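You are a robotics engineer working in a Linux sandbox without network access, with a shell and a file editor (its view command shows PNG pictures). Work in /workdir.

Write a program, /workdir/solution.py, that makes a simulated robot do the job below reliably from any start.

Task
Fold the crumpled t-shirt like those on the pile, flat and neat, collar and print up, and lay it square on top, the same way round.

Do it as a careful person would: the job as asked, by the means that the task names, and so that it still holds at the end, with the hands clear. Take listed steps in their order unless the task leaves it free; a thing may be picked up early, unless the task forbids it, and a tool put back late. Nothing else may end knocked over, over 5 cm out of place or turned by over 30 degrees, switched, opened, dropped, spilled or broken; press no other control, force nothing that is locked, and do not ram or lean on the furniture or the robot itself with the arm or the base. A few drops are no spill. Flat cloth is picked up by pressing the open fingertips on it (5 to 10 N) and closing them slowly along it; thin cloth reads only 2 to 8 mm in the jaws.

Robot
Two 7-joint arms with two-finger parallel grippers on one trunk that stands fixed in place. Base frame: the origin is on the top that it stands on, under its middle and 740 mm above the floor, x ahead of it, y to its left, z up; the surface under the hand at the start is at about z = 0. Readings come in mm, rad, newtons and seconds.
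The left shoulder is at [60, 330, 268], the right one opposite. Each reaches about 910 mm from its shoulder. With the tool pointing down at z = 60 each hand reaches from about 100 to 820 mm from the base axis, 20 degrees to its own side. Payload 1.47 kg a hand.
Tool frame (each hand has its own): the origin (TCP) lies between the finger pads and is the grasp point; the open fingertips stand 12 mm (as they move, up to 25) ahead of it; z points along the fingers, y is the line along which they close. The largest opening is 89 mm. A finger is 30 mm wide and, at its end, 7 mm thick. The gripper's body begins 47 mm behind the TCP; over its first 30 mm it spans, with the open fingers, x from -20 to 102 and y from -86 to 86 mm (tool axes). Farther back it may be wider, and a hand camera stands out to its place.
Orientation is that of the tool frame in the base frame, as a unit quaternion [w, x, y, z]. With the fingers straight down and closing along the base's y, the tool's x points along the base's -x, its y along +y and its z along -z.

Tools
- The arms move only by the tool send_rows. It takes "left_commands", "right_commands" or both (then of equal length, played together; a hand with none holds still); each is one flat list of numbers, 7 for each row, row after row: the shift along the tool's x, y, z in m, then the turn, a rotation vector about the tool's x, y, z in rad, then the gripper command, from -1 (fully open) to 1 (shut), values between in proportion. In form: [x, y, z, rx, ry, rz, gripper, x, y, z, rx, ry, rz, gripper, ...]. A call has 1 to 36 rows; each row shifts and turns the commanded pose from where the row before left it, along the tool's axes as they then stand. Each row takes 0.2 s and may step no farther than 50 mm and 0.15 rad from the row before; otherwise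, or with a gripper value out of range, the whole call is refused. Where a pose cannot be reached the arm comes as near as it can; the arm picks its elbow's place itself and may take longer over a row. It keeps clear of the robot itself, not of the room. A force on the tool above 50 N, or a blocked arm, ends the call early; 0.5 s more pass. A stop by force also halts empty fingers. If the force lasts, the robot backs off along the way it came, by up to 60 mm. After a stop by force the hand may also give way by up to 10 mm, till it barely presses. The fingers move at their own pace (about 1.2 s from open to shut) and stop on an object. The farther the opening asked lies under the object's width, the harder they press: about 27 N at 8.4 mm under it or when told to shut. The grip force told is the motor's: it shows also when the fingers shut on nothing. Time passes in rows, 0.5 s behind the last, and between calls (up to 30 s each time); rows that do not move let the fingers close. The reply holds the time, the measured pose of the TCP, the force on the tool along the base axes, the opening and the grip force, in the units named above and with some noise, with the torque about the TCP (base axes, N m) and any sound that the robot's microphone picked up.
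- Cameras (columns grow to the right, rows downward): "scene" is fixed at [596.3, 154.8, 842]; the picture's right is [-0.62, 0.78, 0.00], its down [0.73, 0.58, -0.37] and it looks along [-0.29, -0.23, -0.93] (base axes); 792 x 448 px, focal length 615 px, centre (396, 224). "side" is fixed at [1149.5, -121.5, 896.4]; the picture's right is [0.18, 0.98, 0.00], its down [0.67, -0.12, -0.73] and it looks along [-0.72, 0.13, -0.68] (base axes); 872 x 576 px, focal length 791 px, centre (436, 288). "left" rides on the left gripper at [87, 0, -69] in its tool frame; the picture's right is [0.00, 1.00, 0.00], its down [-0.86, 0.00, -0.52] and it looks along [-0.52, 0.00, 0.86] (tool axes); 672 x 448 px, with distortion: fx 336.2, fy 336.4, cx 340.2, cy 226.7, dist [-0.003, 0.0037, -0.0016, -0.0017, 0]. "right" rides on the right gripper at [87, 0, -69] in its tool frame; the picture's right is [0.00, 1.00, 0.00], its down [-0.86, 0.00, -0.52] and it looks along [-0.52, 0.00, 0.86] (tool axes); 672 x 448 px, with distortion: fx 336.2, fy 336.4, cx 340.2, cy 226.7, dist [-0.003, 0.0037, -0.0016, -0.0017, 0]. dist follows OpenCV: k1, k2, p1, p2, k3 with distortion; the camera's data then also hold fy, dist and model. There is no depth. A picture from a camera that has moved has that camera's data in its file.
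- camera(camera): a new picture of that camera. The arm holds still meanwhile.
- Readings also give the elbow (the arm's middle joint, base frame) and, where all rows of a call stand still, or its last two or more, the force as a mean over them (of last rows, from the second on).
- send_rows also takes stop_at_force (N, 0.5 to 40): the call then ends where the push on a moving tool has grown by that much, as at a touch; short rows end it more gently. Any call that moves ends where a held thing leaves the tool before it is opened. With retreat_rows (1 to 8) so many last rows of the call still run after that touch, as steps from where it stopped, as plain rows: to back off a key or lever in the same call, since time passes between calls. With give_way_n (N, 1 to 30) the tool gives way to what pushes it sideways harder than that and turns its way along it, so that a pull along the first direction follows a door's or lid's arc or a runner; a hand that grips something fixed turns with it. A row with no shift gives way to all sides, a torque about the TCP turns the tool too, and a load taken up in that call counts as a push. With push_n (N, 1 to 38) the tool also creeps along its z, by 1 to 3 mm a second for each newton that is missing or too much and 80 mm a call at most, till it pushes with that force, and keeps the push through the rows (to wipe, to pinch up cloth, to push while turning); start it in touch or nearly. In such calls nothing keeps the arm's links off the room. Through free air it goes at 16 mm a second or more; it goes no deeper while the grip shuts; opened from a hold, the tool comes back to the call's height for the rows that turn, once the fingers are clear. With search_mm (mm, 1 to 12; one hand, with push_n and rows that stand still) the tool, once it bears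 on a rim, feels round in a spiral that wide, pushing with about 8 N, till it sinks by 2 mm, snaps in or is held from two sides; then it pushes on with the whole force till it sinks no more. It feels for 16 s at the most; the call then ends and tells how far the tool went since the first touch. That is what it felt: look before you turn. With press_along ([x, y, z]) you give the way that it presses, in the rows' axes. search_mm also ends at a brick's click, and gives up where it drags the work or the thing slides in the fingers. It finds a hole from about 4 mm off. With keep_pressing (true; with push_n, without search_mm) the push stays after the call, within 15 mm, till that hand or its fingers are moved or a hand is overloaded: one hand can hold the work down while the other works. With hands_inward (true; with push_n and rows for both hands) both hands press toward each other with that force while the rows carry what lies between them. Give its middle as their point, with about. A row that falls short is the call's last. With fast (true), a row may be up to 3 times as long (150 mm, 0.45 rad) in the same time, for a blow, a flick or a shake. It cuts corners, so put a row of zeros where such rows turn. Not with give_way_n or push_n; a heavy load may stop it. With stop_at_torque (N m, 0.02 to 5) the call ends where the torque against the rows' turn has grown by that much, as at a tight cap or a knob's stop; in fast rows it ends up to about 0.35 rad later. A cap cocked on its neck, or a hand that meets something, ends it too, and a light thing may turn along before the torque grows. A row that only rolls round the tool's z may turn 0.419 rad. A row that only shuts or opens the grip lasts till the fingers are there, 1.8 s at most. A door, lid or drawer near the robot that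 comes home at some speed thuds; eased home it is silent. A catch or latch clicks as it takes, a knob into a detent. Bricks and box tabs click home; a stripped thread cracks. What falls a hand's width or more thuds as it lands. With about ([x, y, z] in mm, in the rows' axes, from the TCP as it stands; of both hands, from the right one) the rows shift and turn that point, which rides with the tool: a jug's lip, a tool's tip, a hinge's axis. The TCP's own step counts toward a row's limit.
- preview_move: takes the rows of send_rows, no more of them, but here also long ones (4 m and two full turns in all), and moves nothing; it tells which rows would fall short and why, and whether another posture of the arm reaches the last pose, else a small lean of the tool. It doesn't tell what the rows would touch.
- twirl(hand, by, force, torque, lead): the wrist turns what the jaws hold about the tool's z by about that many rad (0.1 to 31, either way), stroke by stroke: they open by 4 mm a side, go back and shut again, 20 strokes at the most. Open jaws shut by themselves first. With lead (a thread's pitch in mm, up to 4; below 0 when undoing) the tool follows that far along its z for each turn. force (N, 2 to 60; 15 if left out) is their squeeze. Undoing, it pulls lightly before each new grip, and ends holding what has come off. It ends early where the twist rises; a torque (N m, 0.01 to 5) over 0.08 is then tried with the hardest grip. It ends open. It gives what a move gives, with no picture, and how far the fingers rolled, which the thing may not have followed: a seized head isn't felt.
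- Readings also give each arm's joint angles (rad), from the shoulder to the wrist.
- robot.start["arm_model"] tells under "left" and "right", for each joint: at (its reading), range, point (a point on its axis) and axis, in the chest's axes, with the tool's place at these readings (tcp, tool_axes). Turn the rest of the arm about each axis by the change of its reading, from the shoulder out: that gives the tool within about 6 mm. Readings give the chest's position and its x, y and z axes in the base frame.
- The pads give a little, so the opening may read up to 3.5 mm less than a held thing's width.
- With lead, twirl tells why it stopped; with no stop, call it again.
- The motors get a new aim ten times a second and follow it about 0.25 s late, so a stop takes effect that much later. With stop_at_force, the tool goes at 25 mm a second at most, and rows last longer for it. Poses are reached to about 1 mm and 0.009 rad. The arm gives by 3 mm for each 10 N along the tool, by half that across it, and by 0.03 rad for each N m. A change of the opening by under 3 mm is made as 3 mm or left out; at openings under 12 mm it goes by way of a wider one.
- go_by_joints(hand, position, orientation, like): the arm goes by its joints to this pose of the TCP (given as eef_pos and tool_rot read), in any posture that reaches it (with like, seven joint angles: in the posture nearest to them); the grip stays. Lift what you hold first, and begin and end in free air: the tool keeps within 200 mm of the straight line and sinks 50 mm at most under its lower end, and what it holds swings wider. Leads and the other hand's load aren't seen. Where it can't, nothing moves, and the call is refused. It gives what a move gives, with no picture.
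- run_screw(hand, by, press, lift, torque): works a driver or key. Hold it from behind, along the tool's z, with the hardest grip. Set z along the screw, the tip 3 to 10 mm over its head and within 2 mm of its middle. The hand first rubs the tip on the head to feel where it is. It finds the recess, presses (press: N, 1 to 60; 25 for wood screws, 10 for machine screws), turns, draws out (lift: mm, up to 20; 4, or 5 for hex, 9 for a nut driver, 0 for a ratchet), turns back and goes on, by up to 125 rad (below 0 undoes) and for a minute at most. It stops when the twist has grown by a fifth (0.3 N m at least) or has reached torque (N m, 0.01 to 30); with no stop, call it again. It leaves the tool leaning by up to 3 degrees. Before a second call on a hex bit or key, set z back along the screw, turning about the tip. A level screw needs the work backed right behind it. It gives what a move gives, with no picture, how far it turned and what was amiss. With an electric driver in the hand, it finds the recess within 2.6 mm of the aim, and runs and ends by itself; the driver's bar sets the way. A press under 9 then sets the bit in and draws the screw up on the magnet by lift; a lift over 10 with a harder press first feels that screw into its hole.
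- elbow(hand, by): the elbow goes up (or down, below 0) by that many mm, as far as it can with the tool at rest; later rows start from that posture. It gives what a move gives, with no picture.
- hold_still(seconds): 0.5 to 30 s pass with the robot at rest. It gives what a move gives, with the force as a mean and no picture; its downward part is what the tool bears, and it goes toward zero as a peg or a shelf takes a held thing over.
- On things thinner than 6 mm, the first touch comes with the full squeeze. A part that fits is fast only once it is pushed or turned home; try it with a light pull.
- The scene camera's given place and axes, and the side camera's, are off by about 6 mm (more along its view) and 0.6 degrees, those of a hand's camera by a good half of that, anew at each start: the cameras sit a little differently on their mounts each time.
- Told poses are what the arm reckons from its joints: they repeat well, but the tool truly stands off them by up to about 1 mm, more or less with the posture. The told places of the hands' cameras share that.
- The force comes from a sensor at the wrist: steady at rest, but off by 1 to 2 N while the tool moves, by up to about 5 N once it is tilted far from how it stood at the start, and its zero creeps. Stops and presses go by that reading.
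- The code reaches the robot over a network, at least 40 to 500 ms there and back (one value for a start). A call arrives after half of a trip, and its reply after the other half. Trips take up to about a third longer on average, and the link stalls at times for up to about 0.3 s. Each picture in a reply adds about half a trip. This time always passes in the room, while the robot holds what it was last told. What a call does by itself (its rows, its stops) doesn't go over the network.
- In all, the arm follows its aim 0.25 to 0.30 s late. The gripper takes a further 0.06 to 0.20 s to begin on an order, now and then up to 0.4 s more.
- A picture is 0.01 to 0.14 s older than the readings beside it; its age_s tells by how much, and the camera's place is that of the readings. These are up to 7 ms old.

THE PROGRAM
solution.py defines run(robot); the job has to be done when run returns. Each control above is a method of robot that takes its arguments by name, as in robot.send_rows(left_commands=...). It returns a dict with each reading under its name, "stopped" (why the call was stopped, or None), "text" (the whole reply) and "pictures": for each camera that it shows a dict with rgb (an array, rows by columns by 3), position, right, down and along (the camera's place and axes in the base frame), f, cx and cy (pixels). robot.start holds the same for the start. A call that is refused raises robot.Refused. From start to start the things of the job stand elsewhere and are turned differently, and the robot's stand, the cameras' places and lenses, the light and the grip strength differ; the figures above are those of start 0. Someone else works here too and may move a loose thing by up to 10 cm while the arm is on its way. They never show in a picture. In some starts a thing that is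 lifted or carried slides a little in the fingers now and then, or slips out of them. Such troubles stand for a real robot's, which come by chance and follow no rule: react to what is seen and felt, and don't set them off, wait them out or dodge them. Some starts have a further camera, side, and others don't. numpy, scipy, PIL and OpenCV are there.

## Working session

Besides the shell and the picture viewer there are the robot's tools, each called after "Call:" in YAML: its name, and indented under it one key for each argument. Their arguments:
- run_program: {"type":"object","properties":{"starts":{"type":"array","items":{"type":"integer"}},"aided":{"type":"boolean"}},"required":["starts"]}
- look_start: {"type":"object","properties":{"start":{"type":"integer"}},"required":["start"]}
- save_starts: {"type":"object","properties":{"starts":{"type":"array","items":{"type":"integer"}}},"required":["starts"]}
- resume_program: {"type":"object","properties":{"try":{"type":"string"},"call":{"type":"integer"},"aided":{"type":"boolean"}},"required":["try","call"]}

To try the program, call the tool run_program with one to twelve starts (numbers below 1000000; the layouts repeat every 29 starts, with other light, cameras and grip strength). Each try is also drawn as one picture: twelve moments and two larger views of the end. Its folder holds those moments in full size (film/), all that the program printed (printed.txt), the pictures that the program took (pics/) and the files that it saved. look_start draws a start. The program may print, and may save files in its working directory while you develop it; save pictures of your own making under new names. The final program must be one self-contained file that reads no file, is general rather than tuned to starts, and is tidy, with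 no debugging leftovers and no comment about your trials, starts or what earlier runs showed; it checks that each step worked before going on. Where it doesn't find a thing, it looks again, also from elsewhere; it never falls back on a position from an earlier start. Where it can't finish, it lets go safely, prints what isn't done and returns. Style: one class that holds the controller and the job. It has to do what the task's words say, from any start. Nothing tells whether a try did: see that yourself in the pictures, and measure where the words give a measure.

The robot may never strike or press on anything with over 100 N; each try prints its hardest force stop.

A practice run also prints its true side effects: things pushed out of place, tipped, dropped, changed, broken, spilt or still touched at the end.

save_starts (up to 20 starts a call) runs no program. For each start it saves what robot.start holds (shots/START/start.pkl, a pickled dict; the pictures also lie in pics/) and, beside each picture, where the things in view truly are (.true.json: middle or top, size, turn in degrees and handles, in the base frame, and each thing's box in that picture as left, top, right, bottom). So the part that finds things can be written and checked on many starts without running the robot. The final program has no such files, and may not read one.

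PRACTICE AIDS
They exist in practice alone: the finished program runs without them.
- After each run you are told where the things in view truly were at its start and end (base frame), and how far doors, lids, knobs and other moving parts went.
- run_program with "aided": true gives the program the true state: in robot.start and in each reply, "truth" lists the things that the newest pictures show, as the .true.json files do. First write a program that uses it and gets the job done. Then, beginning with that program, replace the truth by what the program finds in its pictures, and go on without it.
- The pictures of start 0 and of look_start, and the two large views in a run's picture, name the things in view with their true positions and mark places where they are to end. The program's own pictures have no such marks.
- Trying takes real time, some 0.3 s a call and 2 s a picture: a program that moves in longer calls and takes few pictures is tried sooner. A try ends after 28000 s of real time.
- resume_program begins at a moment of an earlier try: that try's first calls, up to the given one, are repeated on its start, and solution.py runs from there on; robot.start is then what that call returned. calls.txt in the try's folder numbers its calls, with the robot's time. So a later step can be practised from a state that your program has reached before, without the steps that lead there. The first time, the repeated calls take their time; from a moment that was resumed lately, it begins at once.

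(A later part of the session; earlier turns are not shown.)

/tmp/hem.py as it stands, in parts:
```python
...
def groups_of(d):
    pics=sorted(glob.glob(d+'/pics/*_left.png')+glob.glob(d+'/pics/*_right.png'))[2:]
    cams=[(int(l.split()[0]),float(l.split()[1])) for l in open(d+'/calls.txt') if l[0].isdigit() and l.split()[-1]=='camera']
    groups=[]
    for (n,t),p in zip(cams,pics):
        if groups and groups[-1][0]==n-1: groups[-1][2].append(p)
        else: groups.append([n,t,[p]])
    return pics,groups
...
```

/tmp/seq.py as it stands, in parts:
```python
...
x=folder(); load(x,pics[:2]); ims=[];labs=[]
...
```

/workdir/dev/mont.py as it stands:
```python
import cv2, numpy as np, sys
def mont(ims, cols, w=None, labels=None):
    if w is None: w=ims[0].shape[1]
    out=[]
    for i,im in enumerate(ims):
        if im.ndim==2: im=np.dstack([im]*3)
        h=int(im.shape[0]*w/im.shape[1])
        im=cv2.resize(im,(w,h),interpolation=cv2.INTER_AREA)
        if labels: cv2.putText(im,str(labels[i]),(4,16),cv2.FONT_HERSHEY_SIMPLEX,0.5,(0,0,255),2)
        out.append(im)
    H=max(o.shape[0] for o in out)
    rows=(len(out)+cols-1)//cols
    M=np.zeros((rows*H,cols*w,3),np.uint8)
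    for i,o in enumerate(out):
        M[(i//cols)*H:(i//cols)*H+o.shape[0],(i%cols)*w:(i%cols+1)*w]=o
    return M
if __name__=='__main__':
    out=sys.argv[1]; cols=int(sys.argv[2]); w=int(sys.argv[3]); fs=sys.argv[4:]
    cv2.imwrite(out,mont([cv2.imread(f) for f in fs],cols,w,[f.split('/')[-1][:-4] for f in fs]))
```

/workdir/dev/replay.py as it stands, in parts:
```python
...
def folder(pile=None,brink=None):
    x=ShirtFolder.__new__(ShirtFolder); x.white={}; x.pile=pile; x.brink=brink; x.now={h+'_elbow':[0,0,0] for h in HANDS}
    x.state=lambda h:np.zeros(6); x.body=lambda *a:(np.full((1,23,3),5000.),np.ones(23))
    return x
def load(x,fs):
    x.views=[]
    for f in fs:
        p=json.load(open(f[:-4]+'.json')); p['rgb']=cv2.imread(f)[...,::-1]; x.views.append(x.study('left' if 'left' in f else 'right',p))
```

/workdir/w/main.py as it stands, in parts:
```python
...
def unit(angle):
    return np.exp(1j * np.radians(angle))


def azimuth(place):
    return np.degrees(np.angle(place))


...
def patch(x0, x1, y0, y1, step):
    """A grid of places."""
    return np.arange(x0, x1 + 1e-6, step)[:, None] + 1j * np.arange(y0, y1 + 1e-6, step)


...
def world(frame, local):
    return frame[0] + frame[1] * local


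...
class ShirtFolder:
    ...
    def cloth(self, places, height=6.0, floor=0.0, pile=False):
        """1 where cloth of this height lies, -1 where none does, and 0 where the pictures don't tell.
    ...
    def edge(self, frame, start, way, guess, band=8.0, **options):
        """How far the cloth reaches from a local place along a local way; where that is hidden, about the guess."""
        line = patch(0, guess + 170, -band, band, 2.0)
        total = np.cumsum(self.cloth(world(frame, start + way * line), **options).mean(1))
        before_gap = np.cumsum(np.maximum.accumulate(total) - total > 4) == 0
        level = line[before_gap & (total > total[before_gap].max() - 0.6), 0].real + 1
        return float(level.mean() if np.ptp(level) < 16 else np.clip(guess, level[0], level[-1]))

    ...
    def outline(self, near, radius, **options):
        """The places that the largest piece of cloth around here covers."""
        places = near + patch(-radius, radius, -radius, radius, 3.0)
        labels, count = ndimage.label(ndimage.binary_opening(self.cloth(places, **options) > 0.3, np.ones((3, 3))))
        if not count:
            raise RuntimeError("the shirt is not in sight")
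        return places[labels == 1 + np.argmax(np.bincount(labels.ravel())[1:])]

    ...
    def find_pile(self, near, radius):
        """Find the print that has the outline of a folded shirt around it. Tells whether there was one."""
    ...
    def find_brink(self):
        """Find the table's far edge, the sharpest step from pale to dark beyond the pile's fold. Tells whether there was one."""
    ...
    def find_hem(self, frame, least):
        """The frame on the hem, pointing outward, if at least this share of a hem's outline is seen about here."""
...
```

View /tmp/a.png

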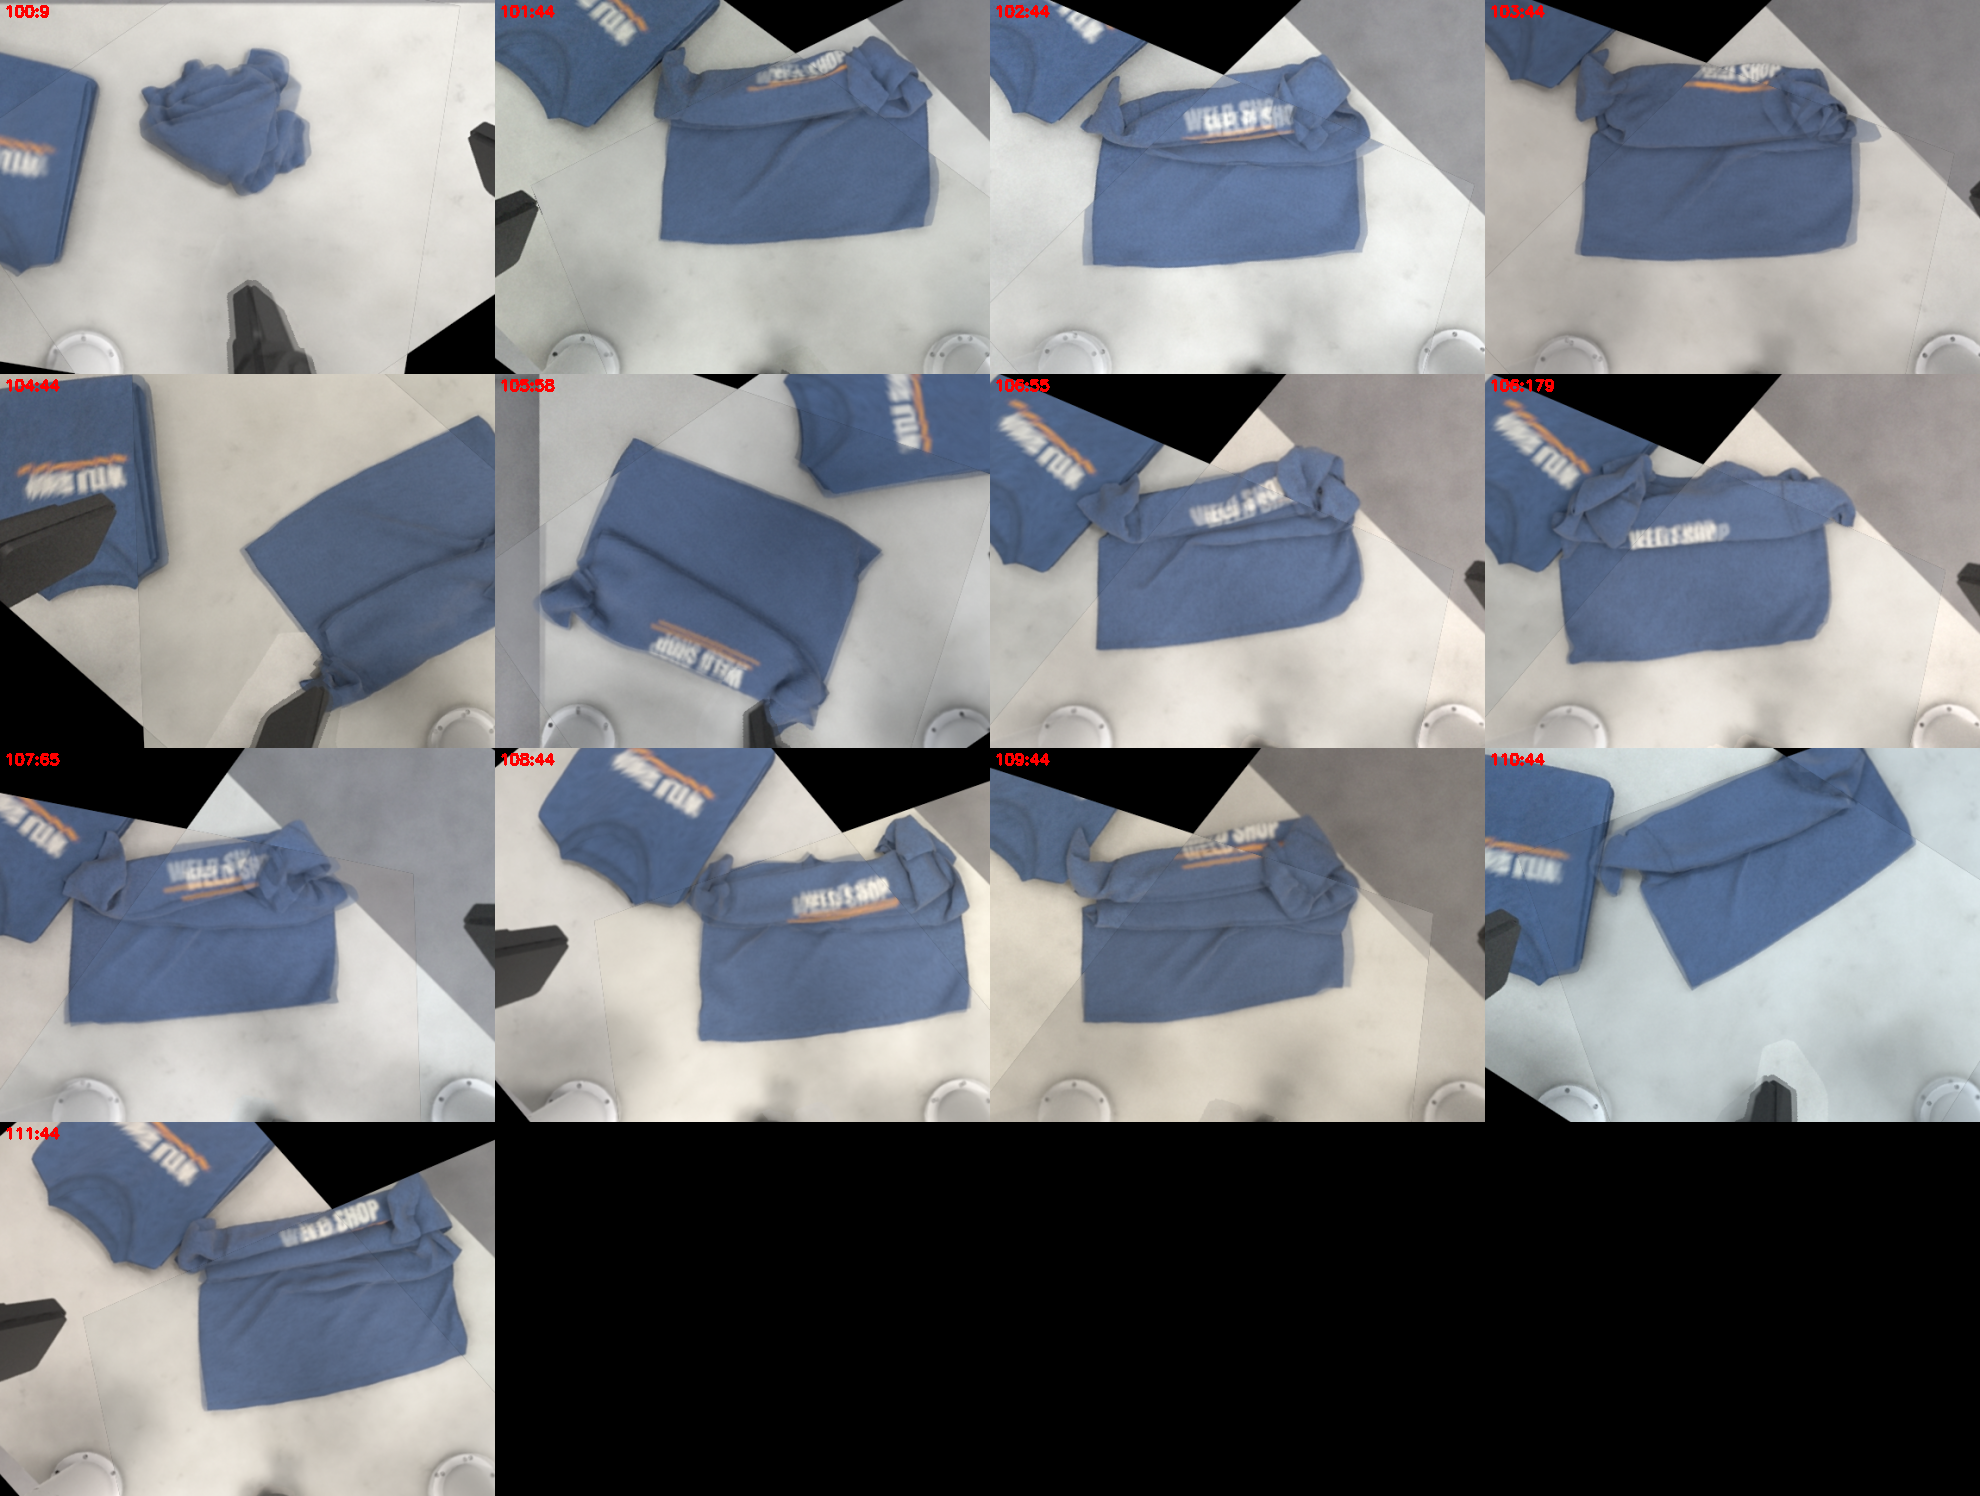

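View /tmp/b.png

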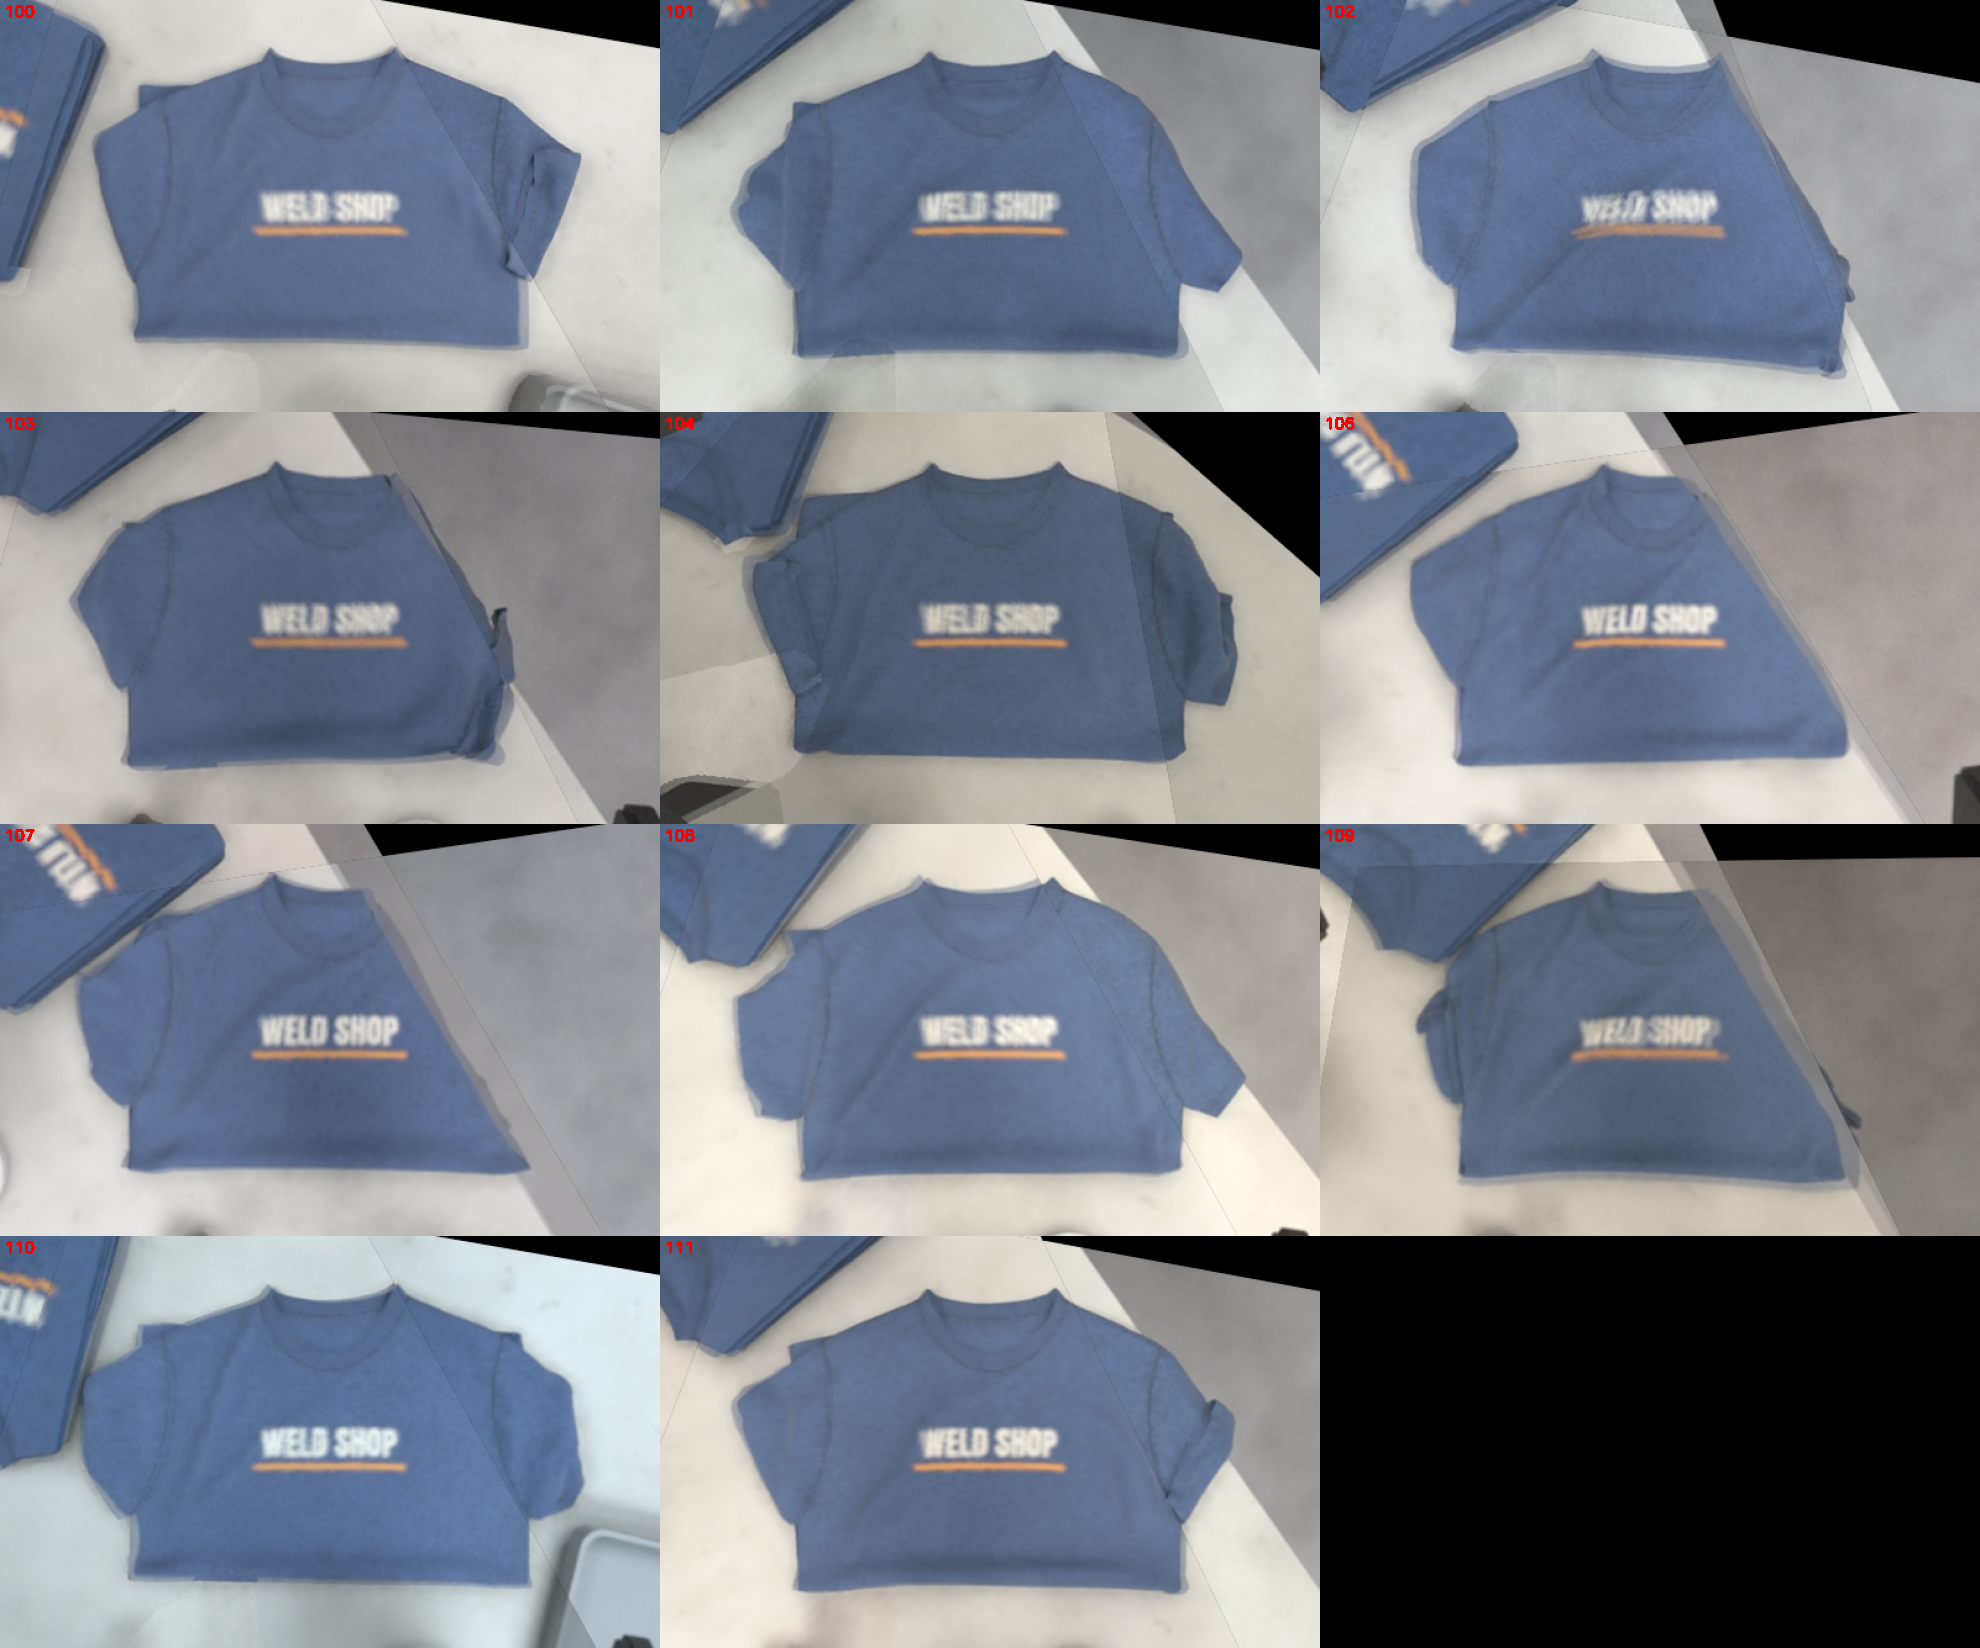

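```bash
cd /workdir; cat > /tmp/cor.py <<'EOF'
import sys; sys.path.insert(0,'/tmp')
from hem import *
def recess(x,hem,side):
    front=x.edge(hem,-60+130*side,1,70)-60
    flank=x.edge(hem,-95+150*side,side,70)+150
    corner=front-10+flank*side
    return round(x.edge(hem,corner-70*(1+side)/2**.5,(1+side)/2**.5,70,band=4)-70), round(front), round(flank)
for d in sorted(glob.glob('runs/02[345]_start*')):
    pics,g=groups_of(d); x=folder(); load(x,pics[:2])
    if not (x.find_pile(450+0j,750) and x.find_brink()): print(d,'no pile'); continue
    for i in range(2,len(g)-1):
        if len(g[i][2])==1 and len(g[i+1][2])==2 and g[i+1][1]-g[i][1]<17:
            load(x,g[i+1][2])
            if x.pile is not None: x.find_pile(x.pile[0],300)
            try: pts=x.outline(400+0j,420)
            except RuntimeError: continue
            c=pts.mean(); best=None
            for a in range(0,360,45):
                h=x.find_hem((c+120*unit(a),unit(a)),0.85)
                if h:
                    far=x.cloth(world(h,patch(-130,-70,-180,180,10.0))).mean(); out=-x.cloth(world(h,patch(-130,-10,250,270,10.0))).mean()-x.cloth(world(h,patch(-130,-10,-270,-250,10.0))).mean()
                    if best is None or far+out>best[0]: best=(far+out,h)
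            if not best: continue
            h=best[1]; r2=[recess(x,h,s) for s in(1j,-1j)]
            load(x,g[i][2]); h1=x.find_hem(h,0.5); r1=[recess(x,h1,s) for s in(1j,-1j)]
            print(d[5:],g[i][0],round(azimuth(h[1])),'first',r1,'second',r2,flush=True)
EOF
timeout 200 python3 /tmp/cor.py; python3 /tmp/q.py 024/3 024/28 024/39 024/41 024/45 024/77 2>&1 | cut -c1-130; python3 /tmp/seq.py 025_start105 3 640 200 280 /tmp/a.png
```

```text
024/3 [(-170, -121, 73), (147, -147, 41), (149, 139, 44), (-186, 123, 59)] top 86.0  [[(325, -191), '10.5deg'], -144.6]  [144.6, '
024/28 [(-176, -126, 66), (140, -147, 48), (151, 143, 53), (-178, 134, 48)] top 87.0  [[(318, -185), '10.2deg'], -139.0]  [139.0, 
Traceback (most recent call last):
  File "/tmp/q.py", line 10, in <module>
    t=next(l for l in L[i:] if ' truth ' in l); T=ast.literal_eval(t[t.index('{'):])
StopIteration
Traceback (most recent call last):
  File "/tmp/cor.py", line 25, in <module>
    load(x,g[i][2]); h1=x.find_hem(h,0.5); r1=[recess(x,h1,s) for s in(1j,-1j)]
                                               ~~~~~~^^^^^^^^
  File "/tmp/cor.py", line 4, in recess
    front=x.edge(hem,-60+130*side,1,70)-60
          ~~~~~~^^^^^^^^^^^^^^^^^^^^^^^
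  File "/workdir/w/main.py", line 550, in edge
    total = np.cumsum(self.cloth(world(frame, start + way * line), **options).mean(1))
                                 ~~~~~^^^^^^^^^^^^^^^^^^^^^^^^^^^
  File "/workdir/w/main.py", line 84, in world
    return frame[0] + frame[1] * local
           ~~~~~^^^
TypeError: 'NoneType' object is not subscriptable
```

View /tmp/a.png

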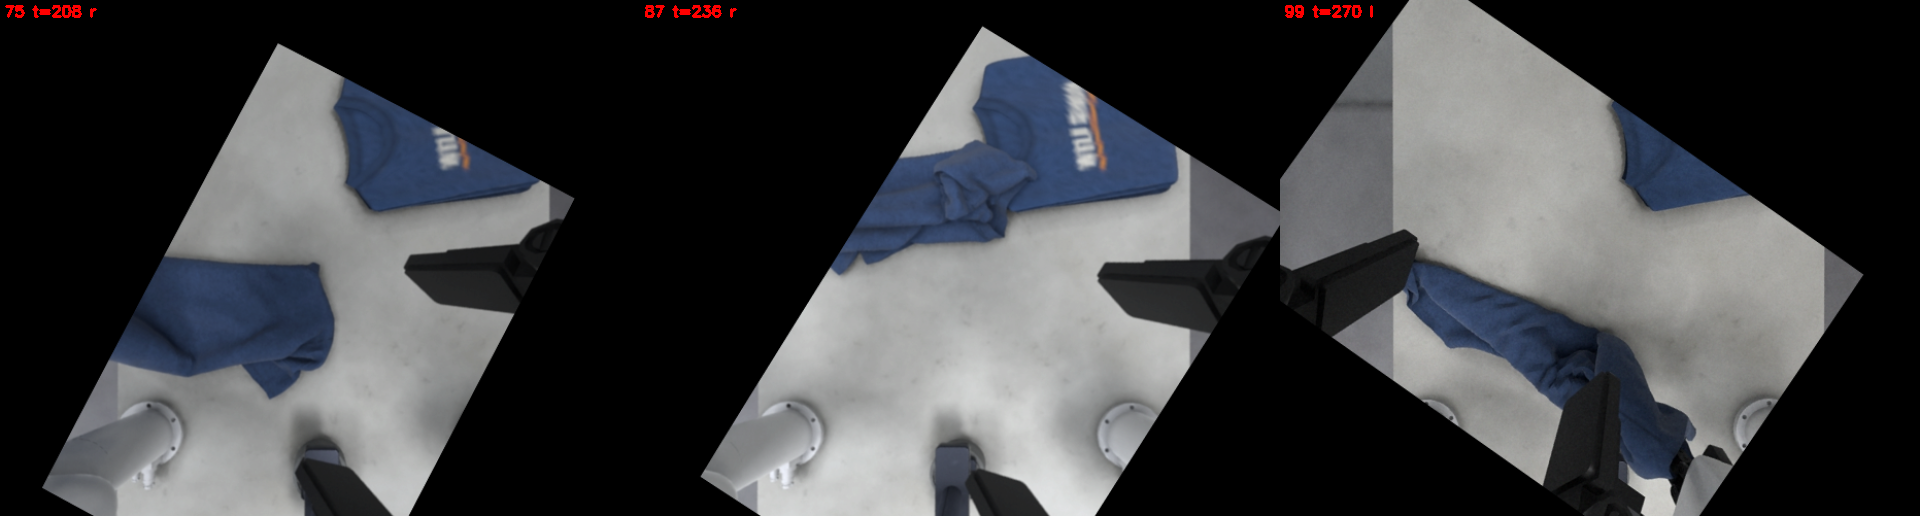

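```bash
cd /workdir; sed -i 's/h1=x.find_hem(h,0.5); r1=\[recess(x,h1,s) for s in(1j,-1j)\]/h1=x.find_hem(h,0.5); r1=h1 and [recess(x,h1,s) for s in(1j,-1j)]/' /tmp/cor.py; sed -i "s#runs/02\[345\]_start\*#runs/'+sys.argv[1]+'_start*#" /tmp/cor.py; export OMP_NUM_THREADS=1 OPENBLAS_NUM_THREADS=1; (timeout 100 python3 /tmp/cor.py 025 > /tmp/c1.txt 2>&1 & timeout 100 python3 /tmp/cor.py 024 > /tmp/c2.txt 2>&1; wait); cat /tmp/c1.txt /tmp/c2.txt; for r in 024/41 024/45 024/77 023/3 023/4 023/8 023/36 023/40; do python3 /tmp/q.py $r 2>/dev/null| cut -c1-100; done
```

```text
runs/025_start100 no pile
025_start101 39 -176 first [(-17, 11, 244), (-2, 14, 227)] second [(-11, 12, 239), (-3, 12, 228)]
025_start101 86 -171 first None second [(-69, 9, 306), (-39, 12, 258)]
025_start102 39 -176 first [(-11, 12, 236), (-3, 14, 230)] second [(-10, 12, 240), (-1, 12, 227)]
025_start102 88 -170 first None second [(17, 9, 223), (-68, 24, 282)]
025_start103 39 -177 first [(-16, 14, 248), (-1, 13, 226)] second [(-9, 14, 245), (-1, 10, 223)]
025_start103 87 -165 first None second [(-20, 17, 237), (-10, 12, 237)]
025_start104 39 29 first [(-2, 14, 218), (-4, 11, 243)] second [(-4, 12, 225), (-5, 8, 239)]
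025_start104 78 -150 first [(0, 10, 247), (-2, 4, 194)] second [(-69, 11, 300), (-28, 14, 249)]
025_start105 51 -24 first [(-6, 9, 242), (-5, 23, 226)] second [(-2, 12, 235), (-5, 23, 230)]
025_start106 50 -171 first [(-30, 16, 243), (1, 12, 212)] second [(-29, 16, 242), (1, 12, 214)]
025_start106 174 -172 first [(-26, 16, 236), (0, 14, 224)] second [(-24, 16, 240), (1, 10, 222)]
025_start106 214 -168 first [(-32, 28, 220), (-43, 29, 225)] second [(14, 8, 220), (-13, 12, 245)]
024_start3 41 -177 first [(-21, 14, 238), (-7, 14, 214)] second [(-38, 25, 263), (-46, 8, 268)]
024/41 [(-194, -106, 68), (159, -143, 45), (156, 138, 49), (-185, 127, 58)] top 84.0  [[(323, -109),
024/45 [(-143, -154, 59), (156, -135, 51), (152, 137, 50), (-171, 122, 47)] top 83.0  [[(307, -209),
024/77 [(-154, -110, 60), (187, -128, 42), (165, 141, 55), (-175, 126, 56)] top 77.0  [[(320, -87), 
023/3 [(-172, -132, 67), (137, -143, 49), (158, 119, 51), (-168, 122, 72)] top 100.0  [[(304, -200),
023/4 [(-145, -114, 72), (163, -130, 39), (152, 139, 62), (-182, 123, 58)] top 93.0  [[(310, -179), 
023/8 [(-162, -113, 95), (167, -136, 44), (157, 151, 48), (-165, 136, 64)] top 96.0  [[(327, -169), 
023/36 [(-168, -120, 44), (163, -137, 48), (164, 128, 57), (-179, 119, 61)] top 117.0  [[(331, -69),
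023/40 [(-166, -129, 79), (168, -134, 51), (165, 121, 51), (-166, 127, 64)] top 96.0  [[(321, -111),
```

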